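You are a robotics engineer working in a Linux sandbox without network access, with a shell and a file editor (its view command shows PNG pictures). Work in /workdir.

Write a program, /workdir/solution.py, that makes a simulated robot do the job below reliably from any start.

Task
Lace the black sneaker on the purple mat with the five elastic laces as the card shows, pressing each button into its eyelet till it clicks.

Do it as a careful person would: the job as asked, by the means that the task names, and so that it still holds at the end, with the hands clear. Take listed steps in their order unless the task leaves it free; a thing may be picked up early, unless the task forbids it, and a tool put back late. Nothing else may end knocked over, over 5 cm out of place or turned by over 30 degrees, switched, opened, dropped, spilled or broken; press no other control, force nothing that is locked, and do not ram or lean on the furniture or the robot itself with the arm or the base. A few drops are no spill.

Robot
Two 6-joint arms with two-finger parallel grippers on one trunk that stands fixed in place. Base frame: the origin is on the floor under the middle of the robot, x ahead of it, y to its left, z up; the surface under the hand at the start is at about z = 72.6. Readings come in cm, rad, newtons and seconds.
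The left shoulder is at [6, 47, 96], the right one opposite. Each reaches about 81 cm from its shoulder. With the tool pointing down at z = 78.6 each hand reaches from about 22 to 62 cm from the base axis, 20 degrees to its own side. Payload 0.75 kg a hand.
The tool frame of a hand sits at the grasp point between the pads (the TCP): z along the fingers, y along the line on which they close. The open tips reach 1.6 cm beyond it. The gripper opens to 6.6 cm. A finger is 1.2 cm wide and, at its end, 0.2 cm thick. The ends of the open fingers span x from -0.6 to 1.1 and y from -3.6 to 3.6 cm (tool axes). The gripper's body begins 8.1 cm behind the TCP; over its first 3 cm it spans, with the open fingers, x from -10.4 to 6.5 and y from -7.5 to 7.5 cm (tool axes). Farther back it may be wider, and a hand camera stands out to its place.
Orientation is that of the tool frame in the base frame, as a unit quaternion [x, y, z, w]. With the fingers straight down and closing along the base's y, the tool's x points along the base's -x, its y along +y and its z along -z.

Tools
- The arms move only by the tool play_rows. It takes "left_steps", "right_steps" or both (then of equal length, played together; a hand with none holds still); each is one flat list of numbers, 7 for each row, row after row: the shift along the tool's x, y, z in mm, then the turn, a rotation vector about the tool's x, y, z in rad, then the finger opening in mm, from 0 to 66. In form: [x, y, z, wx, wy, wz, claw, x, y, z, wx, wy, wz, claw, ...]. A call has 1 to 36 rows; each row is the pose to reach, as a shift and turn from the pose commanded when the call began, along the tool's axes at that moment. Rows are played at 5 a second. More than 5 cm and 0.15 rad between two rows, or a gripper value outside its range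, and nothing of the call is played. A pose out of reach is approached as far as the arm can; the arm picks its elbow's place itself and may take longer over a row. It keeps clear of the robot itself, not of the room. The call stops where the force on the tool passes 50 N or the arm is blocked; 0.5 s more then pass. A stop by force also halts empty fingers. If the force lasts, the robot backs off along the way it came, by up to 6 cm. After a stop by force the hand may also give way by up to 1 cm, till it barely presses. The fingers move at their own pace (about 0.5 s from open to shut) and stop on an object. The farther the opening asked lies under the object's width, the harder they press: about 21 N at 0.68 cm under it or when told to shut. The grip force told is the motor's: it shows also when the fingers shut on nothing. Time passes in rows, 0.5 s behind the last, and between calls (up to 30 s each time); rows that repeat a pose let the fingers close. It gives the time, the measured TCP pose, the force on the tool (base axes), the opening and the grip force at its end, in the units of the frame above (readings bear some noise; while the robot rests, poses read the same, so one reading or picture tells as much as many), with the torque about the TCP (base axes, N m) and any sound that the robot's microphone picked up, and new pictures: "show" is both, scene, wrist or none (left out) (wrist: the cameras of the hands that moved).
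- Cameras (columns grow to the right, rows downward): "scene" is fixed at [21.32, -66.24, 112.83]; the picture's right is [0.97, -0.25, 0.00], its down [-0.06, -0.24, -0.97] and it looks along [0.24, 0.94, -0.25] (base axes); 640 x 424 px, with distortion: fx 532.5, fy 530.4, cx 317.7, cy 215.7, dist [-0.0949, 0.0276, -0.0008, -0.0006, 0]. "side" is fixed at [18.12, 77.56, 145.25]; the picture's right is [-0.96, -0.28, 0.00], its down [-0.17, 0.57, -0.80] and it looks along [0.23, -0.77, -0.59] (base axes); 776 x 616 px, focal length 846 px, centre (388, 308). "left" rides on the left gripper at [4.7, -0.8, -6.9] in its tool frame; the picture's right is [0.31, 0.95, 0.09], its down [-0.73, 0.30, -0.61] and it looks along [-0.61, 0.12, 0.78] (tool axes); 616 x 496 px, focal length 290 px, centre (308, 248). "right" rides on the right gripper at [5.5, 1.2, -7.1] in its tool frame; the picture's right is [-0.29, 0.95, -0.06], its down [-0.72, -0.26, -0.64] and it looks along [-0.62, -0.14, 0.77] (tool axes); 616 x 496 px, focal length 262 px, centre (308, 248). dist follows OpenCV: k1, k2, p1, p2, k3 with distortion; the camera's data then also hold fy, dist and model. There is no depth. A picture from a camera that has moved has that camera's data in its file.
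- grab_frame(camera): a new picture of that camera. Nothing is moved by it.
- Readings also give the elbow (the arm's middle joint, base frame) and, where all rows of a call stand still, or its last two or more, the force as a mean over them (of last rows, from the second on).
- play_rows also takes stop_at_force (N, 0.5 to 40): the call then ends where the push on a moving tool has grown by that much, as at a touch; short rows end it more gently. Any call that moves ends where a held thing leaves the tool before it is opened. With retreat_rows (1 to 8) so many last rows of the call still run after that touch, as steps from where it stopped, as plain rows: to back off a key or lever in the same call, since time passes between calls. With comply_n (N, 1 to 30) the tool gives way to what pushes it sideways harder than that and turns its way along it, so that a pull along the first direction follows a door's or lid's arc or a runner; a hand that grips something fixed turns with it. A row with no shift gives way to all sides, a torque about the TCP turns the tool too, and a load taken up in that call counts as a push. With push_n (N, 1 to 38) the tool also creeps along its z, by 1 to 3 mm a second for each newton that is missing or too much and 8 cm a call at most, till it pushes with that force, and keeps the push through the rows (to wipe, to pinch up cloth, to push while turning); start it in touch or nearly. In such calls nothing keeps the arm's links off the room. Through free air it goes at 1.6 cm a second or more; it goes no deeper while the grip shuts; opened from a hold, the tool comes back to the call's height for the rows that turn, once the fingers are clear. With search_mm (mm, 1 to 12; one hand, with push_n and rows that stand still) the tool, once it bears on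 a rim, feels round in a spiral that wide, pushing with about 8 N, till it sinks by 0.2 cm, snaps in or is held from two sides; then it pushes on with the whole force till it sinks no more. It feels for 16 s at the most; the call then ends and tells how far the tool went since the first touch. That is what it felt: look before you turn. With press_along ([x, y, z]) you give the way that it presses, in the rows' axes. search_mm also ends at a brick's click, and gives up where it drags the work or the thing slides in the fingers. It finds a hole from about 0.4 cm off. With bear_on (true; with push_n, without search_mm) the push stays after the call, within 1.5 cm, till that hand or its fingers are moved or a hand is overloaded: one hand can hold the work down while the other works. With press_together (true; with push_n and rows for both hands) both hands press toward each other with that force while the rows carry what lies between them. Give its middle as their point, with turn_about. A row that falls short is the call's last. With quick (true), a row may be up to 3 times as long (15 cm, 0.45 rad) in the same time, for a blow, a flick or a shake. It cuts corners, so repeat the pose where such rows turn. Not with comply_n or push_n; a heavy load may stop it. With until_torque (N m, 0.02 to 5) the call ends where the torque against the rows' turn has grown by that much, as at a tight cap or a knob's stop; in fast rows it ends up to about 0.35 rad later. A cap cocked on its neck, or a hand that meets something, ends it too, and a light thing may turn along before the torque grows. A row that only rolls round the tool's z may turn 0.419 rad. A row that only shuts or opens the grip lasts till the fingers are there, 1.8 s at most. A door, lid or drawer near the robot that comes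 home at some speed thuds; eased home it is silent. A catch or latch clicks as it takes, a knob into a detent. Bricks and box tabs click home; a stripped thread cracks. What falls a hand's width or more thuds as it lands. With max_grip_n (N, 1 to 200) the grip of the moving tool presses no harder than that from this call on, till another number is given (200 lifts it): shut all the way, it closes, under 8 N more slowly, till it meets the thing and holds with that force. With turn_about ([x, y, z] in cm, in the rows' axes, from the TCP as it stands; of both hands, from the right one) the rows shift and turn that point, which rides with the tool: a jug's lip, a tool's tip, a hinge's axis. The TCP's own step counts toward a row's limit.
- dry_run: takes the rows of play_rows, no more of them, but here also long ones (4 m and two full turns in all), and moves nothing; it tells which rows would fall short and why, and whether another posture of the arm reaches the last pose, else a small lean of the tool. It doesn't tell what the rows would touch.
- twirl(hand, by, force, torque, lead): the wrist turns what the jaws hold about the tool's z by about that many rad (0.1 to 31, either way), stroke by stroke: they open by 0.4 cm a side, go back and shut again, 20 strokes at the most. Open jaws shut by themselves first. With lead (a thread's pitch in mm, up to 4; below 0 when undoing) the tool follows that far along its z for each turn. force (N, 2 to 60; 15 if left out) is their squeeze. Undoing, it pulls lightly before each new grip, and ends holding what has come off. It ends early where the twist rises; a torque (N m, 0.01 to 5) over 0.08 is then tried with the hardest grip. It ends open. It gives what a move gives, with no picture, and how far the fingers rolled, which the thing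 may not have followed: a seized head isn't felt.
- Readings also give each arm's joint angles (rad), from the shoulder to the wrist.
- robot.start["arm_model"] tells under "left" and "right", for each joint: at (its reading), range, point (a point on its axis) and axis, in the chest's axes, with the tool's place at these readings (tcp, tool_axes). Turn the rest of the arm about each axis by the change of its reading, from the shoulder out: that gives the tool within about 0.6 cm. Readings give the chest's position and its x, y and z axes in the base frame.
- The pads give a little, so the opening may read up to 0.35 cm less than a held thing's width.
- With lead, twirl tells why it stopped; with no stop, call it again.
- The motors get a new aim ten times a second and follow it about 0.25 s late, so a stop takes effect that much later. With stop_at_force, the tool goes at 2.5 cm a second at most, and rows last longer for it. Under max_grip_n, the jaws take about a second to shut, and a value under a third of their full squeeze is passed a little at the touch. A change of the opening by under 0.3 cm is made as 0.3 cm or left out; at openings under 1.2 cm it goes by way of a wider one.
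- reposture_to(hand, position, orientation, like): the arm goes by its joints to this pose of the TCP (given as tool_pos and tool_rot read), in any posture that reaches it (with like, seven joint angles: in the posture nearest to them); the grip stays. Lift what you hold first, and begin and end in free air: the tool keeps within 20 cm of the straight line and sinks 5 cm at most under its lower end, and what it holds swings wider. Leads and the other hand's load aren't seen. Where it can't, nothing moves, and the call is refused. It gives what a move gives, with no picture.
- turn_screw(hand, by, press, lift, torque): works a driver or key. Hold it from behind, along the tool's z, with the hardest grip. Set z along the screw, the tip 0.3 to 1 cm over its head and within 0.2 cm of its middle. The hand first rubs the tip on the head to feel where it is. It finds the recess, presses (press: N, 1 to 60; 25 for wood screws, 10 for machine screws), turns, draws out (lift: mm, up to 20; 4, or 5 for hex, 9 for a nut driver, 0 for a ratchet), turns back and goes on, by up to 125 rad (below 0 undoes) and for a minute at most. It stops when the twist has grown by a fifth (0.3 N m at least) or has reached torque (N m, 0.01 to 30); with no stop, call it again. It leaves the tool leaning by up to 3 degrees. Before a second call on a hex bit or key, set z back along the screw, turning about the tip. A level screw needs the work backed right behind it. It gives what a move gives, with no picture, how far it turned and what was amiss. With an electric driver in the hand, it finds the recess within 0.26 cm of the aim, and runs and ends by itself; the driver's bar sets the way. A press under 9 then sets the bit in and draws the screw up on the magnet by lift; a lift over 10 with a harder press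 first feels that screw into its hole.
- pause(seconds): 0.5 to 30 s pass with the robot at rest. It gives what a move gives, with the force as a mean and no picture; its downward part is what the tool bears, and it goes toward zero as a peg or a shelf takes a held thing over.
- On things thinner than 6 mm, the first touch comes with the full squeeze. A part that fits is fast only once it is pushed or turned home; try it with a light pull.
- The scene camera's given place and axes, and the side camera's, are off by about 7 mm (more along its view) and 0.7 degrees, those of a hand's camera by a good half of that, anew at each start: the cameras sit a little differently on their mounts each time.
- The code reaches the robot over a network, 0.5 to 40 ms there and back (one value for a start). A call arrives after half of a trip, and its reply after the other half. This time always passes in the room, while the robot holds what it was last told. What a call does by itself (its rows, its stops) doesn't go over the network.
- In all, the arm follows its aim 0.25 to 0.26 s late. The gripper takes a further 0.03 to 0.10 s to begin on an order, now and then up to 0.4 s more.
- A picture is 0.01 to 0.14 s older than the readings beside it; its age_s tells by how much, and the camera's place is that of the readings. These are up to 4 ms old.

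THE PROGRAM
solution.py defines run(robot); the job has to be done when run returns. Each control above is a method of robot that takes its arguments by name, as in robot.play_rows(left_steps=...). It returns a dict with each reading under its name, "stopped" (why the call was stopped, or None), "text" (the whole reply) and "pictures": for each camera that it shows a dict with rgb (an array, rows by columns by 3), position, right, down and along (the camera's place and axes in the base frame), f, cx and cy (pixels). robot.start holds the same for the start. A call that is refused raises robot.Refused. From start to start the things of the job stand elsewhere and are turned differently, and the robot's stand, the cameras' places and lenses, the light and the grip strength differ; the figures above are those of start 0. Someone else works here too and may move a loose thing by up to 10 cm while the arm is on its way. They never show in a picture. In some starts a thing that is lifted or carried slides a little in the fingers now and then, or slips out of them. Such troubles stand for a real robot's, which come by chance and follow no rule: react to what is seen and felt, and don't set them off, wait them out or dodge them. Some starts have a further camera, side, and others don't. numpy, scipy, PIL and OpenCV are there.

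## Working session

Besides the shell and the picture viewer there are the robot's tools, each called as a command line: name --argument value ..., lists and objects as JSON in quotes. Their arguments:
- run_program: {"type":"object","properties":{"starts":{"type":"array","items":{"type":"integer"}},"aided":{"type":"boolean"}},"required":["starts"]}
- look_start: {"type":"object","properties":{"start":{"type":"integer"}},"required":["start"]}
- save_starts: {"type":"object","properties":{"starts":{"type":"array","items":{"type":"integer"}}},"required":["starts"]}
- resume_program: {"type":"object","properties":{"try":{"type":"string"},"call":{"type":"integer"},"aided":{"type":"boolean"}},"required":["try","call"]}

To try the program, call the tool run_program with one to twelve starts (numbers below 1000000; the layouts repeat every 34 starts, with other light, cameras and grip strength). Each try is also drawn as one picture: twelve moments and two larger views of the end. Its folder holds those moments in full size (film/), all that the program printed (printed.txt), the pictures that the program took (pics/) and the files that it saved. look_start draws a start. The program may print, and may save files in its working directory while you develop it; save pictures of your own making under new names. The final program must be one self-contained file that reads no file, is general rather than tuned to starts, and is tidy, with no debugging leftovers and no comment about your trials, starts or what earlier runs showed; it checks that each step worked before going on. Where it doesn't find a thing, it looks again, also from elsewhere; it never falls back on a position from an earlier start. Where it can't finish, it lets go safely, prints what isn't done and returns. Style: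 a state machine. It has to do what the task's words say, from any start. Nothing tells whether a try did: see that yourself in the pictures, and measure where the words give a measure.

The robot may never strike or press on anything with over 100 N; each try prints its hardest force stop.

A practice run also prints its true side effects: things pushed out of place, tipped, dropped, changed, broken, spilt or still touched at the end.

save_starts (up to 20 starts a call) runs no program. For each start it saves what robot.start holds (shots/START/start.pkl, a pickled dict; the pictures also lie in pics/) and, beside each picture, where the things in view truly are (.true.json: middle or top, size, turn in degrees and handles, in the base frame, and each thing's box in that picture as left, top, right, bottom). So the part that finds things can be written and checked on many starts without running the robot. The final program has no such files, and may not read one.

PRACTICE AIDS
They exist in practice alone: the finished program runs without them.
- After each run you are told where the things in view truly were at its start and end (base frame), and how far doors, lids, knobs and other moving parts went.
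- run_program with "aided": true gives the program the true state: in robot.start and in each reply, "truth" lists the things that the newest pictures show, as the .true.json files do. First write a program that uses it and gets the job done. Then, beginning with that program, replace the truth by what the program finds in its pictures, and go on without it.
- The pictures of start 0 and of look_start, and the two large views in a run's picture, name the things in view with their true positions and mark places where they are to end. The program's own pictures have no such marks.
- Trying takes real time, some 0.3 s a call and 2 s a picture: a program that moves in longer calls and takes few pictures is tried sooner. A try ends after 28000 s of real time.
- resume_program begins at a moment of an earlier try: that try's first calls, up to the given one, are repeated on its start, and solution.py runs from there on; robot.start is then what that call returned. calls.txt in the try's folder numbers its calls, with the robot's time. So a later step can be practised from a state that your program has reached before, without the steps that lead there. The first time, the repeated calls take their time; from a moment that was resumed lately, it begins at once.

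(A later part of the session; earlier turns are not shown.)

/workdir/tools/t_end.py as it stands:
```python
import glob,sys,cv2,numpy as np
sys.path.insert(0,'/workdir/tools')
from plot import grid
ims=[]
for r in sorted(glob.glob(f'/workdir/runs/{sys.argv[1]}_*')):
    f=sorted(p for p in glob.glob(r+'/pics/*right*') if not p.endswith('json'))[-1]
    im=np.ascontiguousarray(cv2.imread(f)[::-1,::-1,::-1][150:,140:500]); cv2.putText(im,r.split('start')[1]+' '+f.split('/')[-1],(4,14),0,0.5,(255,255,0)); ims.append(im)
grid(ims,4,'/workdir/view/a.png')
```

View /workdir/view/a.png

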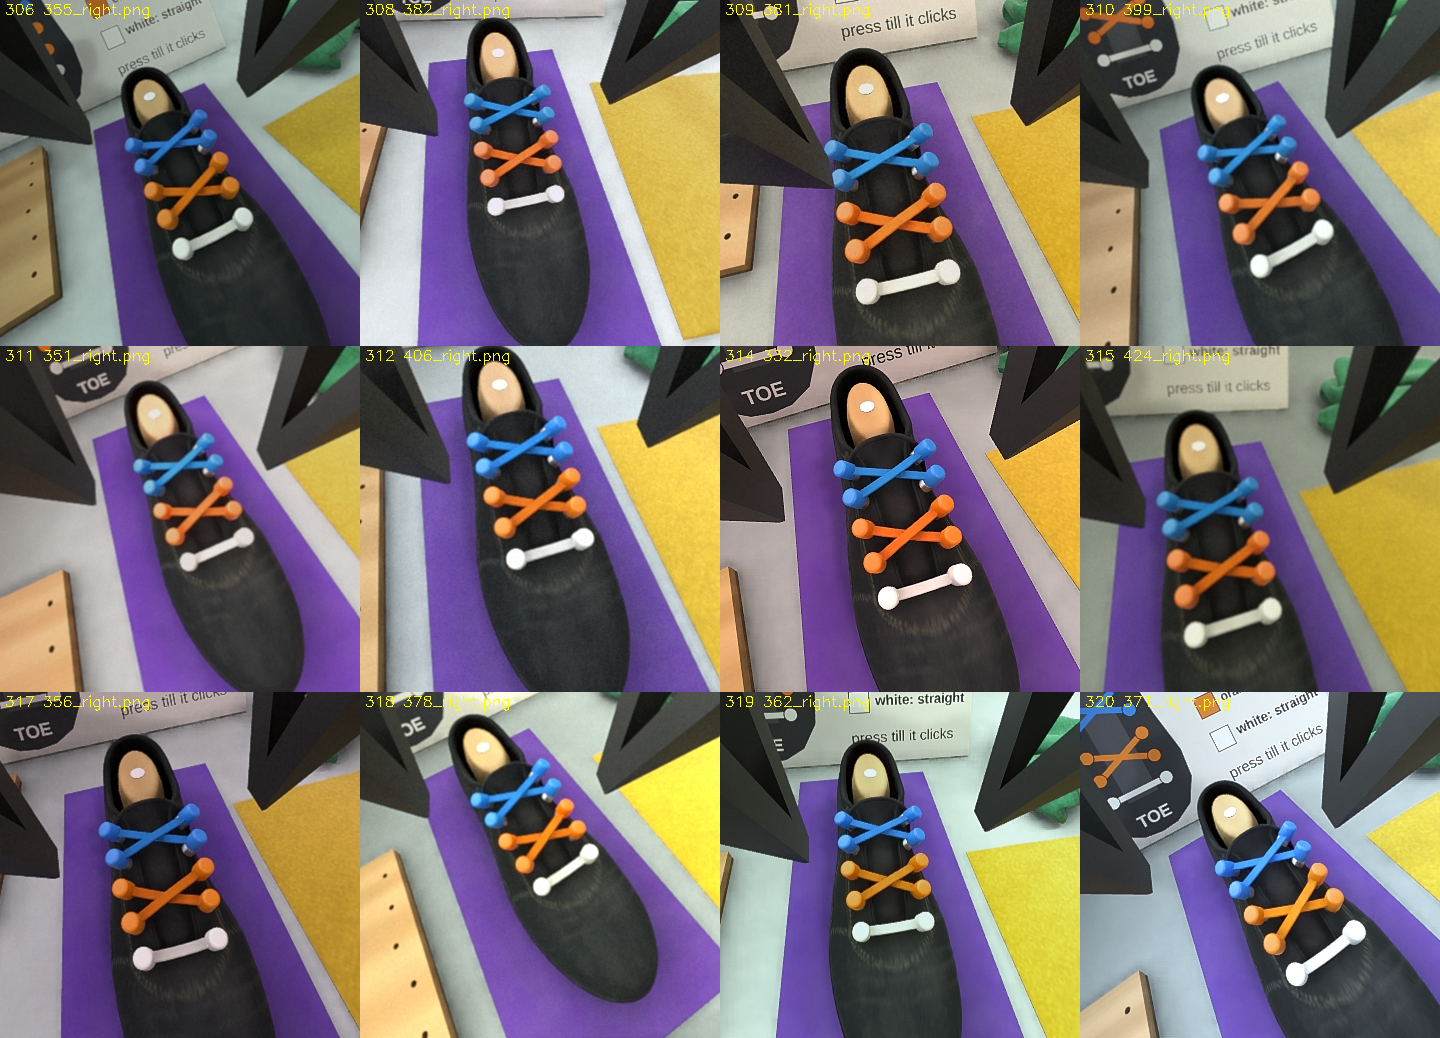

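run_program --starts '[321,323,324,326,329,330,331,333,334,335,336,339]'

```text
start 321: the program ran to its end; ended at 669 s after 334 calls; force stops 0; side effects: none; picture: runs/044_start321/film.png
truly, at the start (base frame, cm): white elastic lace middle [42.4, 8.6, 74.7]; white lace button middle [42.9, 10.6, 74.5], turned -105.0 degrees; white lace button middle [41.9, 6.5, 74.5], turned -105.0 degrees; orange elastic lace middle [35.6, 10.3, 74.7]; orange lace button middle [36.3, 12.8, 74.5], turned -105.0 degrees; orange lace button middle [35.0, 7.9, 74.5], turned -105.0 degrees; orange elastic lace middle [45.8, 7.7, 74.7]; orange lace button middle [46.4, 10.1, 74.5], turned -105.0 degrees; orange lace button middle [45.1, 5.2, 74.5], turned -105.0 degrees; blue elastic lace middle [49.2, 6.8, 74.7]; blue lace button middle [49.9, 9.4, 74.5], turned -105.0 degrees; blue lace button middle [48.5, 4.2, 74.5], turned -105.0 degrees; blue elastic lace middle [39.0, 9.5, 74.7]; blue lace button middle [39.7, 12.1, 74.5], turned -105.0 degrees; blue lace button middle [38.3, 6.8, 74.5], turned -105.0 degrees; lace block middle [42.4, 8.6, 73.4], turned -105.0 degrees
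truly, at the end (base frame, cm): white elastic lace middle [38.2, -7.6, 80.1]; white lace button middle [38.6, -5.6, 80.1], turned -94.0 degrees; white lace button middle [37.9, -9.6, 80.1], turned -11.0 degrees; orange elastic lace middle [41.0, -8.0, 81.0]; orange lace button middle [42.4, -5.9, 81.2], turned -115.0 degrees; orange lace button middle [39.8, -10.2, 80.6], turned 12.0 degrees; orange elastic lace middle [40.9, -8.2, 81.2]; orange lace button middle [40.4, -5.7, 80.7], turned -86.0 degrees; orange lace button middle [41.5, -10.6, 81.2], turned -5.0 degrees; blue elastic lace middle [44.6, -8.9, 82.2]; blue lace button middle [44.2, -6.2, 81.7], turned -76.0 degrees; blue lace button middle [45.2, -11.5, 82.1], turned 39.0 degrees; blue elastic lace middle [44.7, -8.7, 82.1]; blue lace button middle [46.2, -6.4, 82.2], turned -91.0 degrees; blue lace button middle [43.3, -11.0, 81.7], turned 66.0 degrees; yellow duster middle [35.3, -30.8, 72.7], its own corners [[45.5, -45.9, 72.7], [50.5, -20.7, 72.7], [25.1, -15.6, 72.7], [20.2, -40.8, 72.7]], 99% lying open
All ten buttons have clicked; 10 of them are seen in their eyelets.

start 323: the program ran to its end; ended at 645 s after 301 calls; force stops 0; side effects: none; picture: runs/044_start323/film.png
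truly, at the start (base frame, cm): white elastic lace middle [34.8, 17.9, 75.9]; white lace button middle [34.6, 20.0, 75.7], turned -83.0 degrees; white lace button middle [35.1, 15.8, 75.7], turned -83.0 degrees; orange elastic lace middle [27.9, 17.0, 75.9]; orange lace button middle [27.6, 19.6, 75.7], turned -83.0 degrees; orange lace button middle [28.2, 14.5, 75.7], turned -83.0 degrees; orange elastic lace middle [38.3, 18.4, 75.9]; orange lace button middle [38.0, 20.9, 75.7], turned -83.0 degrees; orange lace button middle [38.6, 15.8, 75.7], turned -83.0 degrees; blue elastic lace middle [41.8, 18.8, 75.9]; blue lace button middle [41.4, 21.5, 75.7], turned -83.0 degrees; blue lace button middle [42.1, 16.1, 75.7], turned -83.0 degrees; blue elastic lace middle [31.4, 17.5, 75.9]; blue lace button middle [31.0, 20.2, 75.7], turned -83.0 degrees; blue lace button middle [31.7, 14.8, 75.7], turned -83.0 degrees; lasted sneaker middle [42.8, 2.3, 79.1], turned -172.0 degrees
truly, at the end (base frame, cm): white elastic lace middle [37.5, 1.1, 81.3]; white lace button middle [37.2, 3.1, 81.3], turned -90.0 degrees; white lace button middle [37.8, -0.9, 81.3], turned -71.0 degrees; orange elastic lace middle [40.3, 1.6, 82.3]; orange lace button middle [40.9, 4.1, 82.4], turned 32.0 degrees; orange lace button middle [39.8, -0.8, 81.9], turned -75.0 degrees; orange elastic lace middle [40.2, 1.4, 82.4]; orange lace button middle [39.0, 3.6, 81.8], turned -79.0 degrees; orange lace button middle [41.6, -0.7, 82.4], turned -63.0 degrees; blue elastic lace middle [44.0, 2.0, 83.4]; blue lace button middle [42.7, 4.4, 83.0], turned -118.0 degrees; blue lace button middle [45.4, -0.3, 83.3], turned -10.0 degrees; blue elastic lace middle [44.0, 2.2, 83.3]; blue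 lace button middle [44.6, 4.9, 83.5], turned -47.0 degrees; blue lace button middle [43.4, -0.5, 82.8], turned 11.0 degrees; yellow duster middle [38.3, -23.3, 73.9], its own corners [[52.8, -34.4, 73.9], [49.5, -8.8, 73.9], [23.8, -12.1, 73.9], [27.2, -37.6, 73.9]], 99% lying open
All ten buttons have clicked; 10 of them are seen in their eyelets.

start 324: the program ran to its end; ended at 638 s after 321 calls; force stops 0; side effects: none; picture: runs/044_start324/film.png
truly, at the start (base frame, cm): white elastic lace middle [52.4, 10.0, 75.4]; white lace button middle [52.6, 12.1, 75.2], turned -96.0 degrees; white lace button middle [52.1, 7.9, 75.2], turned -96.0 degrees; orange elastic lace middle [45.4, 10.8, 75.4]; orange lace button middle [45.7, 13.3, 75.2], turned -96.0 degrees; orange lace button middle [45.1, 8.3, 75.2], turned -96.0 degrees; orange elastic lace middle [55.8, 9.6, 75.4]; orange lace button middle [56.1, 12.2, 75.2], turned -96.0 degrees; orange lace button middle [55.6, 7.1, 75.2], turned -96.0 degrees; blue elastic lace middle [59.3, 9.2, 75.4]; blue lace button middle [59.6, 11.9, 75.2], turned -96.0 degrees; blue lace button middle [59.0, 6.5, 75.2], turned -96.0 degrees; blue elastic lace middle [48.9, 10.4, 75.4]; blue lace button middle [49.2, 13.1, 75.2], turned -96.0 degrees; blue lace button middle [48.6, 7.7, 75.2], turned -96.0 degrees; lasted sneaker middle [39.5, -6.3, 78.7], turned 179.0 degrees
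truly, at the end (base frame, cm): white elastic lace middle [34.3, -6.8, 80.9]; white lace button middle [34.3, -4.8, 80.9], turned -75.0 degrees; white lace button middle [34.3, -8.8, 80.8], turned 12.0 degrees; orange elastic lace middle [37.2, -6.7, 81.8]; orange lace button middle [38.1, -4.4, 82.0], turned -88.0 degrees; orange lace button middle [36.3, -9.0, 81.4], turned 12.0 degrees; orange elastic lace middle [37.1, -6.9, 81.9]; orange lace button middle [36.2, -4.5, 81.4], turned -78.0 degrees; orange lace button middle [38.1, -9.2, 81.9], turned 12.0 degrees; blue elastic lace middle [40.8, -6.9, 83.0]; blue lace button middle [40.0, -4.3, 82.5], turned -66.0 degrees; blue lace button middle [41.9, -9.4, 82.9], turned 28.0 degrees; blue elastic lace middle [40.9, -6.8, 82.8]; blue lace button middle [42.0, -4.2, 82.9], turned -47.0 degrees; blue lace button middle [39.9, -9.3, 82.5], turned 66.0 degrees; yellow duster middle [35.1, -29.0, 73.4], its own corners [[47.8, -42.2, 73.5], [48.4, -16.4, 73.5], [22.5, -15.9, 73.5], [22.0, -41.5, 73.5]], 99% lying open
All ten buttons have clicked; 10 of them are seen in their eyelets.

start 326: the program ran to its end; ended at 705 s after 338 calls; force stops 0; side effects: none; picture: runs/044_start326/film.png
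truly, at the start (base frame, cm): white elastic lace middle [39.2, 15.6, 75.6]; white lace button middle [39.0, 17.7, 75.4], turned -85.0 degrees; white lace button middle [39.3, 13.5, 75.4], turned -85.0 degrees; orange elastic lace middle [32.2, 15.0, 75.6]; orange lace button middle [32.0, 17.6, 75.4], turned -85.0 degrees; orange lace button middle [32.4, 12.5, 75.4], turned -85.0 degrees; orange elastic lace middle [42.7, 15.9, 75.6]; orange lace button middle [42.4, 18.4, 75.4], turned -85.0 degrees; orange lace button middle [42.9, 13.3, 75.4], turned -85.0 degrees; blue elastic lace middle [46.1, 16.2, 75.6]; blue lace button middle [45.9, 18.9, 75.4], turned -85.0 degrees; blue lace button middle [46.4, 13.5, 75.4], turned -85.0 degrees; blue elastic lace middle [35.7, 15.3, 75.6]; blue lace button middle [35.4, 18.0, 75.4], turned -85.0 degrees; blue lace button middle [35.9, 12.6, 75.4], turned -85.0 degrees; lasted sneaker middle [43.1, -1.6, 78.9], turned -174.0 degrees
truly, at the end (base frame, cm): white elastic lace middle [38.1, -2.5, 81.1]; white lace button middle [37.9, -0.5, 81.0], turned -79.0 degrees; white lace button middle [38.4, -4.5, 81.0], turned -58.0 degrees; orange elastic lace middle [40.9, -2.1, 82.0]; orange lace button middle [41.6, 0.2, 82.1], turned 99.0 degrees; orange lace button middle [40.3, -4.5, 81.5], turned -47.0 degrees; orange elastic lace middle [40.8, -2.4, 82.1]; orange lace button middle [39.7, -0.1, 81.6], turned -79.0 degrees; orange lace button middle [42.1, -4.5, 82.1], turned -58.0 degrees; blue elastic lace middle [44.6, -2.0, 83.1]; blue lace button middle [43.5, 0.5, 82.7], turned -60.0 degrees; blue lace button middle [45.9, -4.3, 83.0], turned -41.0 degrees; blue elastic lace middle [44.7, -1.8, 83.0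]; blue lace button middle [45.4, 0.8, 83.1], turned -49.0 degrees; blue lace button middle [43.9, -4.4, 82.6], turned 21.0 degrees; yellow duster middle [39.4, -27.7, 73.6], its own corners [[53.5, -39.3, 73.7], [51.2, -13.6, 73.6], [25.3, -16.1, 73.6], [27.9, -41.6, 73.6]], 99% lying open
All ten buttons have clicked; 10 of them are seen in their eyelets.

start 329: the program ran to its end; ended at 658 s after 312 calls; force stops 0; side effects: none; picture: runs/044_start329/film.png
truly, at the start (base frame, cm): white elastic lace middle [40.8, 14.2, 74.9]; white lace button middle [40.7, 16.3, 74.7], turned -87.0 degrees; white lace button middle [40.9, 12.1, 74.7], turned -87.0 degrees; orange elastic lace middle [33.8, 13.9, 74.9]; orange lace button middle [33.7, 16.4, 74.7], turned -87.0 degrees; orange lace button middle [33.9, 11.3, 74.7], turned -87.0 degrees; orange elastic lace middle [44.3, 14.4, 74.9]; orange lace button middle [44.1, 16.9, 74.7], turned -87.0 degrees; orange lace button middle [44.4, 11.8, 74.7], turned -87.0 degrees; blue elastic lace middle [47.8, 14.6, 74.9]; blue lace button middle [47.6, 17.3, 74.7], turned -87.0 degrees; blue lace button middle [47.9, 11.8, 74.7], turned -87.0 degrees; blue elastic lace middle [37.3, 14.0, 74.9]; blue lace button middle [37.1, 16.8, 74.7], turned -87.0 degrees; blue lace button middle [37.4, 11.3, 74.7], turned -87.0 degrees; lace block middle [40.8, 14.2, 73.7], turned -87.0 degrees
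truly, at the end (base frame, cm): white elastic lace middle [39.8, -3.1, 80.4]; white lace button middle [39.5, -1.1, 80.3], turned -75.0 degrees; white lace button middle [40.2, -5.1, 80.3], turned 51.0 degrees; orange elastic lace middle [42.6, -2.6, 81.2]; orange lace button middle [43.2, -0.2, 81.4], turned 39.0 degrees; orange lace button middle [42.1, -5.0, 80.9], turned 96.0 degrees; orange elastic lace middle [42.5, -2.8, 81.4]; orange lace button middle [41.3, -0.6, 80.9], turned -77.0 degrees; orange lace button middle [43.9, -4.9, 81.4], turned 92.0 degrees; blue elastic lace middle [46.2, -2.2, 82.4]; blue lace button middle [45.0, 0.2, 82.0], turned -67.0 degrees; blue lace button middle [47.7, -4.5, 82.3], turned 84.0 degrees; blue elastic lace middle [46.3, -2.0, 82.3]; blue lace button middle [46.9, 0.6, 82.4], turned -43.0 degrees; blue lace button middle [45.7, -4.7, 81.9], turned 130.0 degrees; yellow duster middle [39.1, -27.0, 72.9], its own corners [[53.2, -38.7, 73.0], [51.0, -13.1, 73.0], [25.2, -15.3, 73.0], [27.5, -40.9, 73.0]], 99% lying open
All ten buttons have clicked; 10 of them are seen in their eyelets.

start 330: the program ran to its end; ended at 656 s after 336 calls; force stops 0; side effects: none; picture: runs/044_start330/film.png
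truly, at the start (base frame, cm): white elastic lace middle [34.1, 9.4, 75.7]; white lace button middle [34.3, 11.5, 75.4], turned -93.0 degrees; white lace button middle [34.0, 7.4, 75.4], turned -93.0 degrees; orange elastic lace middle [27.2, 9.9, 75.6]; orange lace button middle [27.3, 12.4, 75.4], turned -93.0 degrees; orange lace button middle [27.0, 7.3, 75.4], turned -93.0 degrees; orange elastic lace middle [37.6, 9.2, 75.6]; orange lace button middle [37.8, 11.8, 75.4], turned -93.0 degrees; orange lace button middle [37.5, 6.7, 75.4], turned -93.0 degrees; blue elastic lace middle [41.1, 9.0, 75.6]; blue lace button middle [41.3, 11.7, 75.4], turned -93.0 degrees; blue lace button middle [41.0, 6.3, 75.4], turned -93.0 degrees; blue elastic lace middle [30.7, 9.7, 75.6]; blue lace button middle [30.8, 12.4, 75.4], turned -93.0 degrees; blue lace button middle [30.5, 6.9, 75.4], turned -93.0 degrees; lasted sneaker middle [40.2, -7.7, 78.9], turned 177.0 degrees
truly, at the end (base frame, cm): white elastic lace middle [35.0, -7.8, 81.1]; white lace button middle [35.1, -5.7, 81.1], turned -88.0 degrees; white lace button middle [34.9, -9.8, 81.1], turned 99.0 degrees; orange elastic lace middle [37.8, -7.8, 82.1]; orange lace button middle [38.9, -5.6, 82.2], turned 8.0 degrees; orange lace button middle [36.8, -10.1, 81.7], turned 2.0 degrees; orange elastic lace middle [37.7, -8.0, 82.2]; orange lace button middle [37.0, -5.6, 81.6], turned -88.0 degrees; orange lace button middle [38.6, -10.4, 82.3], turned 12.0 degrees; blue elastic lace middle [41.5, -8.2, 83.2]; blue lace button middle [40.7, -5.6, 82.7], turned -66.0 degrees; blue lace button middle [42.4, -10.8, 83.1], turned 45.0 degrees; blue elastic lace middle [41.6, -8.1, 83.0]; blue lace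 button middle [42.7, -5.6, 83.1], turned 13.0 degrees; blue lace button middle [40.4, -10.5, 82.6], turned 122.0 degrees; yellow duster middle [32.9, -32.2, 73.7], its own corners [[45.3, -45.6, 73.7], [46.5, -19.9, 73.7], [20.6, -18.7, 73.7], [19.5, -44.4, 73.7]], 99% lying open
All ten buttons have clicked; 10 of them are seen in their eyelets.

start 331: the program ran to its end; ended at 613 s after 303 calls; force stops 0; side effects: none; picture: runs/044_start331/film.png
truly, at the start (base frame, cm): white elastic lace middle [42.1, 15.9, 75.3]; white lace button middle [41.7, 18.0, 75.1], turned -80.0 degrees; white lace button middle [42.5, 13.8, 75.1], turned -80.0 degrees; orange elastic lace middle [35.2, 14.7, 75.3]; orange lace button middle [34.7, 17.2, 75.1], turned -80.0 degrees; orange lace button middle [35.7, 12.1, 75.1], turned -80.0 degrees; orange elastic lace middle [45.5, 16.5, 75.3]; orange lace button middle [45.1, 19.0, 75.1], turned -80.0 degrees; orange lace button middle [46.0, 14.0, 75.1], turned -80.0 degrees; blue elastic lace middle [49.0, 17.1, 75.3]; blue lace button middle [48.5, 19.8, 75.1], turned -80.0 degrees; blue lace button middle [49.5, 14.5, 75.1], turned -80.0 degrees; blue elastic lace middle [38.6, 15.3, 75.3]; blue lace button middle [38.2, 18.0, 75.1], turned -80.0 degrees; blue lace button middle [39.1, 12.6, 75.1], turned -80.0 degrees; lasted sneaker middle [42.3, 0.5, 78.6], turned -170.0 degrees
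truly, at the end (base frame, cm): white elastic lace middle [36.9, -0.8, 80.8]; white lace button middle [36.6, 1.2, 80.7], turned -71.0 degrees; white lace button middle [37.3, -2.8, 80.7], turned 73.0 degrees; orange elastic lace middle [39.7, -0.2, 81.6]; orange lace button middle [40.2, 2.2, 81.8], turned -65.0 degrees; orange lace button middle [39.3, -2.7, 81.3], turned 78.0 degrees; orange elastic lace middle [39.6, -0.4, 81.8]; orange lace button middle [38.4, 1.8, 81.3], turned -67.0 degrees; orange lace button middle [41.1, -2.5, 81.8], turned -4.0 degrees; blue elastic lace middle [43.4, 0.2, 82.8]; blue lace button middle [42.0, 2.6, 82.4], turned -59.0 degrees; blue lace button middle [44.9, -2.0, 82.7], turned 65.0 degrees; blue elastic lace middle [43.4, 0.4, 82.7]; blue lace button middle [44.0, 3.1, 82.8], turned -42.0 degrees; blue lace button middle [42.9, -2.2, 82.3], turned 95.0 degrees; yellow duster middle [42.2, -23.8, 73.3], its own corners [[57.4, -34.0, 73.4], [52.6, -8.7, 73.3], [27.1, -13.5, 73.3], [32.1, -38.7, 73.3]], 99% lying open
All ten buttons have clicked; 10 of them are seen in their eyelets.

start 333: the program ran to its end; ended at 703 s after 346 calls; force stops 0; side effects: none; picture: runs/044_start333/film.png
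truly, at the start (base frame, cm): white elastic lace middle [49.2, 15.7, 75.3]; white lace button middle [48.7, 17.7, 75.1], turned -78.0 degrees; white lace button middle [49.6, 13.6, 75.1], turned -78.0 degrees; orange elastic lace middle [42.3, 14.2, 75.3]; orange lace button middle [41.8, 16.7, 75.1], turned -78.0 degrees; orange lace button middle [42.9, 11.7, 75.1], turned -78.0 degrees; orange elastic lace middle [52.6, 16.4, 75.3]; orange lace button middle [52.1, 18.9, 75.1], turned -78.0 degrees; orange lace button middle [53.1, 13.9, 75.1], turned -78.0 degrees; blue elastic lace middle [56.0, 17.2, 75.2]; blue lace button middle [55.4, 19.8, 75.1], turned -78.0 degrees; blue lace button middle [56.6, 14.5, 75.1], turned -78.0 degrees; blue elastic lace middle [45.8, 15.0, 75.2]; blue lace button middle [45.2, 17.6, 75.1], turned -78.0 degrees; blue lace button middle [46.3, 12.3, 75.1], turned -78.0 degrees; lasted sneaker middle [41.3, -4.3, 78.5], turned -174.0 degrees
truly, at the end (base frame, cm): white elastic lace middle [36.8, -5.2, 80.7]; white lace button middle [36.6, -3.2, 80.7], turned -58.0 degrees; white lace button middle [37.1, -7.3, 80.6], turned -62.0 degrees; orange elastic lace middle [39.7, -4.8, 81.6]; orange lace button middle [40.3, -2.4, 81.8], turned -77.0 degrees; orange lace button middle [39.0, -7.2, 81.2], turned -21.0 degrees; orange elastic lace middle [39.6, -5.0, 81.8]; orange lace button middle [38.4, -2.8, 81.2], turned -56.0 degrees; orange lace button middle [40.8, -7.2, 81.8], turned -165.0 degrees; blue elastic lace middle [43.3, -4.6, 82.8]; blue lace button middle [42.2, -2.2, 82.3], turned -46.0 degrees; blue lace button middle [44.7, -7.0, 82.7], turned 38.0 degrees; blue elastic lace middle [43.4, -4.4, 82.6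]; blue lace button middle [44.1, -1.8, 82.7], turned -50.0 degrees; blue lace button middle [42.7, -7.1, 82.3], turned 44.0 degrees; yellow duster middle [40.2, -27.3, 73.3], its own corners [[54.3, -38.9, 73.3], [51.9, -13.3, 73.3], [26.1, -15.8, 73.3], [28.7, -41.3, 73.3]], 99% lying open
All ten buttons have clicked; 10 of them are seen in their eyelets.

start 334: the program ran to its end; ended at 660 s after 328 calls; force stops 0; side effects: none; picture: runs/044_start334/film.png
truly, at the start (base frame, cm): white elastic lace middle [34.0, 11.4, 75.3]; white lace button middle [34.3, 13.5, 75.1], turned -96.0 degrees; white lace button middle [33.8, 9.4, 75.1], turned -96.0 degrees; orange elastic lace middle [27.1, 12.2, 75.3]; orange lace button middle [27.3, 14.7, 75.1], turned -96.0 degrees; orange lace button middle [26.8, 9.7, 75.1], turned -96.0 degrees; orange elastic lace middle [37.5, 11.1, 75.3]; orange lace button middle [37.8, 13.6, 75.1], turned -96.0 degrees; orange lace button middle [37.2, 8.5, 75.1], turned -96.0 degrees; blue elastic lace middle [41.0, 10.7, 75.3]; blue lace button middle [41.3, 13.4, 75.1], turned -96.0 degrees; blue lace button middle [40.7, 8.0, 75.1], turned -96.0 degrees; blue elastic lace middle [30.5, 11.8, 75.3]; blue lace button middle [30.8, 14.5, 75.1], turned -96.0 degrees; blue lace button middle [30.2, 9.1, 75.1], turned -96.0 degrees; lasted sneaker middle [40.0, -7.8, 78.6], turned 174.0 degrees
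truly, at the end (base frame, cm): white elastic lace middle [35.0, -7.9, 80.8]; white lace button middle [35.2, -5.9, 80.8], turned -93.0 degrees; white lace button middle [34.9, -9.9, 80.7], turned -55.0 degrees; orange elastic lace middle [37.9, -8.1, 81.6]; orange lace button middle [39.1, -5.8, 81.8], turned 7.0 degrees; orange lace button middle [36.8, -10.3, 81.2], turned -53.0 degrees; orange elastic lace middle [37.8, -8.2, 81.8]; orange lace button middle [37.1, -5.8, 81.2], turned -93.0 degrees; orange lace button middle [38.6, -10.6, 81.8], turned -62.0 degrees; blue elastic lace middle [41.5, -8.6, 82.9]; blue lace button middle [40.9, -5.9, 82.4], turned -90.0 degrees; blue lace button middle [42.4, -11.2, 82.8], turned -12.0 degrees; blue elastic lace middle [41.7, -8.5, 82.7]; blue lace button middle [42.9, -6.0, 82.8], turned -110.0 degrees; blue lace button middle [40.4, -10.9, 82.4], turned 21.0 degrees; yellow duster middle [32.6, -31.4, 73.3], its own corners [[44.2, -45.5, 73.4], [46.9, -19.9, 73.3], [21.1, -17.3, 73.3], [18.6, -42.8, 73.3]], 99% lying open
All ten buttons have clicked; 10 of them are seen in their eyelets.

start 335: the program ran to its end; ended at 592 s after 292 calls; force stops 0; side effects: none; picture: runs/044_start335/film.png
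truly, at the start (base frame, cm): white elastic lace middle [41.4, 0.6, 75.0]; white lace button middle [41.7, 2.7, 74.7], turned -97.0 degrees; white lace button middle [41.1, -1.5, 74.7], turned -97.0 degrees; orange elastic lace middle [34.5, 1.5, 74.9]; orange lace button middle [34.8, 4.0, 74.7], turned -97.0 degrees; orange lace button middle [34.1, -1.1, 74.7], turned -97.0 degrees; orange elastic lace middle [44.9, 0.2, 74.9]; orange lace button middle [45.2, 2.7, 74.7], turned -97.0 degrees; orange lace button middle [44.6, -2.3, 74.7], turned -97.0 degrees; blue elastic lace middle [48.4, -0.2, 74.9]; blue lace button middle [48.7, 2.5, 74.7], turned -97.0 degrees; blue lace button middle [48.0, -2.9, 74.7], turned -97.0 degrees; blue elastic lace middle [37.9, 1.0, 74.9]; blue lace button middle [38.3, 3.7, 74.7], turned -97.0 degrees; blue lace button middle [37.6, -1.6, 74.7], turned -97.0 degrees; lasted sneaker middle [42.4, -15.4, 78.2], turned 171.0 degrees
truly, at the end (base frame, cm): white elastic lace middle [37.0, -15.0, 80.5]; white lace button middle [37.3, -12.9, 80.3], turned -111.0 degrees; white lace button middle [36.7, -17.0, 80.4], turned -33.0 degrees; orange elastic lace middle [39.8, -15.3, 81.3]; orange lace button middle [41.1, -13.2, 81.5], turned -112.0 degrees; orange lace button middle [38.6, -17.5, 80.9], turned -32.0 degrees; orange elastic lace middle [39.7, -15.5, 81.4]; orange lace button middle [39.2, -13.0, 80.8], turned -111.0 degrees; orange lace button middle [40.4, -17.9, 81.5], turned -63.0 degrees; blue elastic lace middle [43.4, -16.1, 82.5]; blue lace button middle [43.0, -13.4, 82.0], turned -80.0 degrees; blue lace button middle [44.1, -18.7, 82.4], turned 143.0 degrees; blue elastic lace middle [43.6, -15.9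, 82.3]; blue lace button middle [45.0, -13.6, 82.4], turned -92.0 degrees; blue lace button middle [42.2, -18.3, 81.9], turned -7.0 degrees; lasted sneaker middle [42.5, -15.8, 78.2], turned 171.0 degrees
All ten buttons have clicked; 10 of them are seen in their eyelets.

start 336: the program ran to its end; ended at 598 s after 294 calls; force stops 0; side effects: none; picture: runs/044_start336/film.png
truly, at the start (base frame, cm): white elastic lace middle [48.6, 11.9, 74.4]; white lace button middle [48.4, 14.0, 74.2], turned -87.0 degrees; white lace button middle [48.7, 9.8, 74.2], turned -87.0 degrees; orange elastic lace middle [41.6, 11.5, 74.4]; orange lace button middle [41.4, 14.0, 74.2], turned -87.0 degrees; orange lace button middle [41.7, 8.9, 74.2], turned -87.0 degrees; orange elastic lace middle [52.1, 12.1, 74.4]; orange lace button middle [51.9, 14.6, 74.2], turned -87.0 degrees; orange lace button middle [52.2, 9.5, 74.2], turned -87.0 degrees; blue elastic lace middle [55.6, 12.3, 74.4]; blue lace button middle [55.4, 15.0, 74.2], turned -87.0 degrees; blue lace button middle [55.7, 9.6, 74.2], turned -87.0 degrees; blue elastic lace middle [45.1, 11.7, 74.4]; blue lace button middle [44.9, 14.4, 74.2], turned -87.0 degrees; blue lace button middle [45.2, 9.0, 74.2], turned -87.0 degrees; lasted sneaker middle [40.3, -5.8, 77.7], turned -180.0 degrees
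truly, at the end (base frame, cm): white elastic lace middle [34.9, -6.2, 79.9]; white lace button middle [35.0, -4.2, 79.8], turned -75.0 degrees; white lace button middle [35.0, -8.2, 79.8], turned -42.0 degrees; orange elastic lace middle [37.8, -6.1, 80.8]; orange lace button middle [38.7, -3.7, 81.0], turned -86.0 degrees; orange lace button middle [36.9, -8.4, 80.4], turned -35.0 degrees; orange elastic lace middle [37.7, -6.2, 81.0]; orange lace button middle [36.8, -3.9, 80.4], turned -64.0 degrees; orange lace button middle [38.7, -8.6, 80.9], turned -27.0 degrees; blue elastic lace middle [41.5, -6.3, 81.9]; blue lace button middle [40.6, -3.7, 81.5], turned -41.0 degrees; blue lace button middle [42.6, -8.7, 81.8], turned 7.0 degrees; blue elastic lace middle [41.6, -6.1, 81.8]; blue lace button middle [42.6, -3.5, 81.9], turned -43.0 degrees; blue lace button middle [40.6, -8.6, 81.4], turned 41.0 degrees; yellow duster middle [35.7, -29.1, 72.5], its own corners [[48.2, -42.5, 72.5], [49.2, -16.7, 72.5], [23.3, -15.7, 72.5], [22.4, -41.4, 72.5]], 99% lying open
All ten buttons have clicked; 10 of them are seen in their eyelets.

start 339: the program ran to its end; ended at 560 s after 267 calls; force stops 0; side effects: none; picture: runs/044_start339/film.png
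truly, at the start (base frame, cm): white elastic lace middle [50.0, 11.2, 74.7]; white lace button middle [50.2, 13.3, 74.5], turned -96.0 degrees; white lace button middle [49.8, 9.1, 74.5], turned -96.0 degrees; orange elastic lace middle [43.0, 11.9, 74.7]; orange lace button middle [43.3, 14.4, 74.5], turned -96.0 degrees; orange lace button middle [42.7, 9.3, 74.5], turned -96.0 degrees; orange elastic lace middle [53.4, 10.8, 74.7]; orange lace button middle [53.7, 13.4, 74.5], turned -96.0 degrees; orange lace button middle [53.2, 8.3, 74.5], turned -96.0 degrees; blue elastic lace middle [56.9, 10.5, 74.7]; blue lace button middle [57.2, 13.2, 74.5], turned -96.0 degrees; blue lace button middle [56.7, 7.8, 74.5], turned -96.0 degrees; blue elastic lace middle [46.5, 11.5, 74.7]; blue lace button middle [46.8, 14.2, 74.5], turned -96.0 degrees; blue lace button middle [46.2, 8.8, 74.5], turned -96.0 degrees; lace block middle [50.0, 11.2, 73.4], turned -96.0 degrees
truly, at the end (base frame, cm): white elastic lace middle [38.1, -5.6, 80.2]; white lace button middle [38.3, -3.5, 80.2], turned -85.0 degrees; white lace button middle [38.1, -7.6, 80.1], turned -2.0 degrees; orange elastic lace middle [41.0, -5.6, 81.0]; orange lace button middle [42.1, -3.4, 81.2], turned -103.0 degrees; orange lace button middle [40.0, -7.9, 80.6], turned 5.0 degrees; orange elastic lace middle [40.9, -5.8, 81.2]; orange lace button middle [40.1, -3.4, 80.7], turned -85.0 degrees; orange lace button middle [41.8, -8.1, 81.2], turned 44.0 degrees; blue elastic lace middle [44.7, -6.0, 82.2]; blue lace button middle [43.9, -3.4, 81.8], turned -62.0 degrees; blue lace button middle [45.6, -8.6, 82.2], turned 21.0 degrees; blue elastic lace middle [44.7, -5.9, 82.1]; blue lace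 button middle [45.9, -3.4, 82.2], turned -49.0 degrees; blue lace button middle [43.6, -8.3, 81.7], turned 79.0 degrees; yellow duster middle [34.8, -30.0, 72.7], its own corners [[47.2, -43.5, 72.7], [48.4, -17.7, 72.7], [22.5, -16.6, 72.7], [21.5, -42.3, 72.7]], 99% lying open
All ten buttons have clicked; 10 of them are seen in their eyelets.
```

```bash
cd /workdir && python3 tools/t_end.py 044 && cmp solution.py runs/044_start339/solution.py && cmp solution.py old/v042/solution.py && echo same; python3 -c "
import cv2;i=cv2.imread('view/a.png');cv2.imwrite('view/a.png',cv2.resize(i,None,fx=.6,fy=.6,interpolation=cv2.INTER_AREA))"
```

```text
same
```

View /workdir/view/a.png

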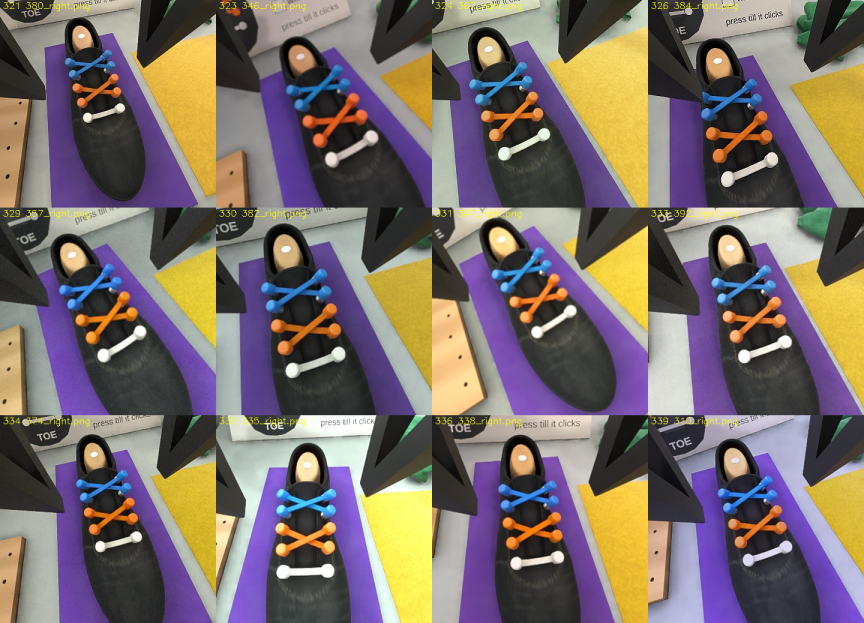

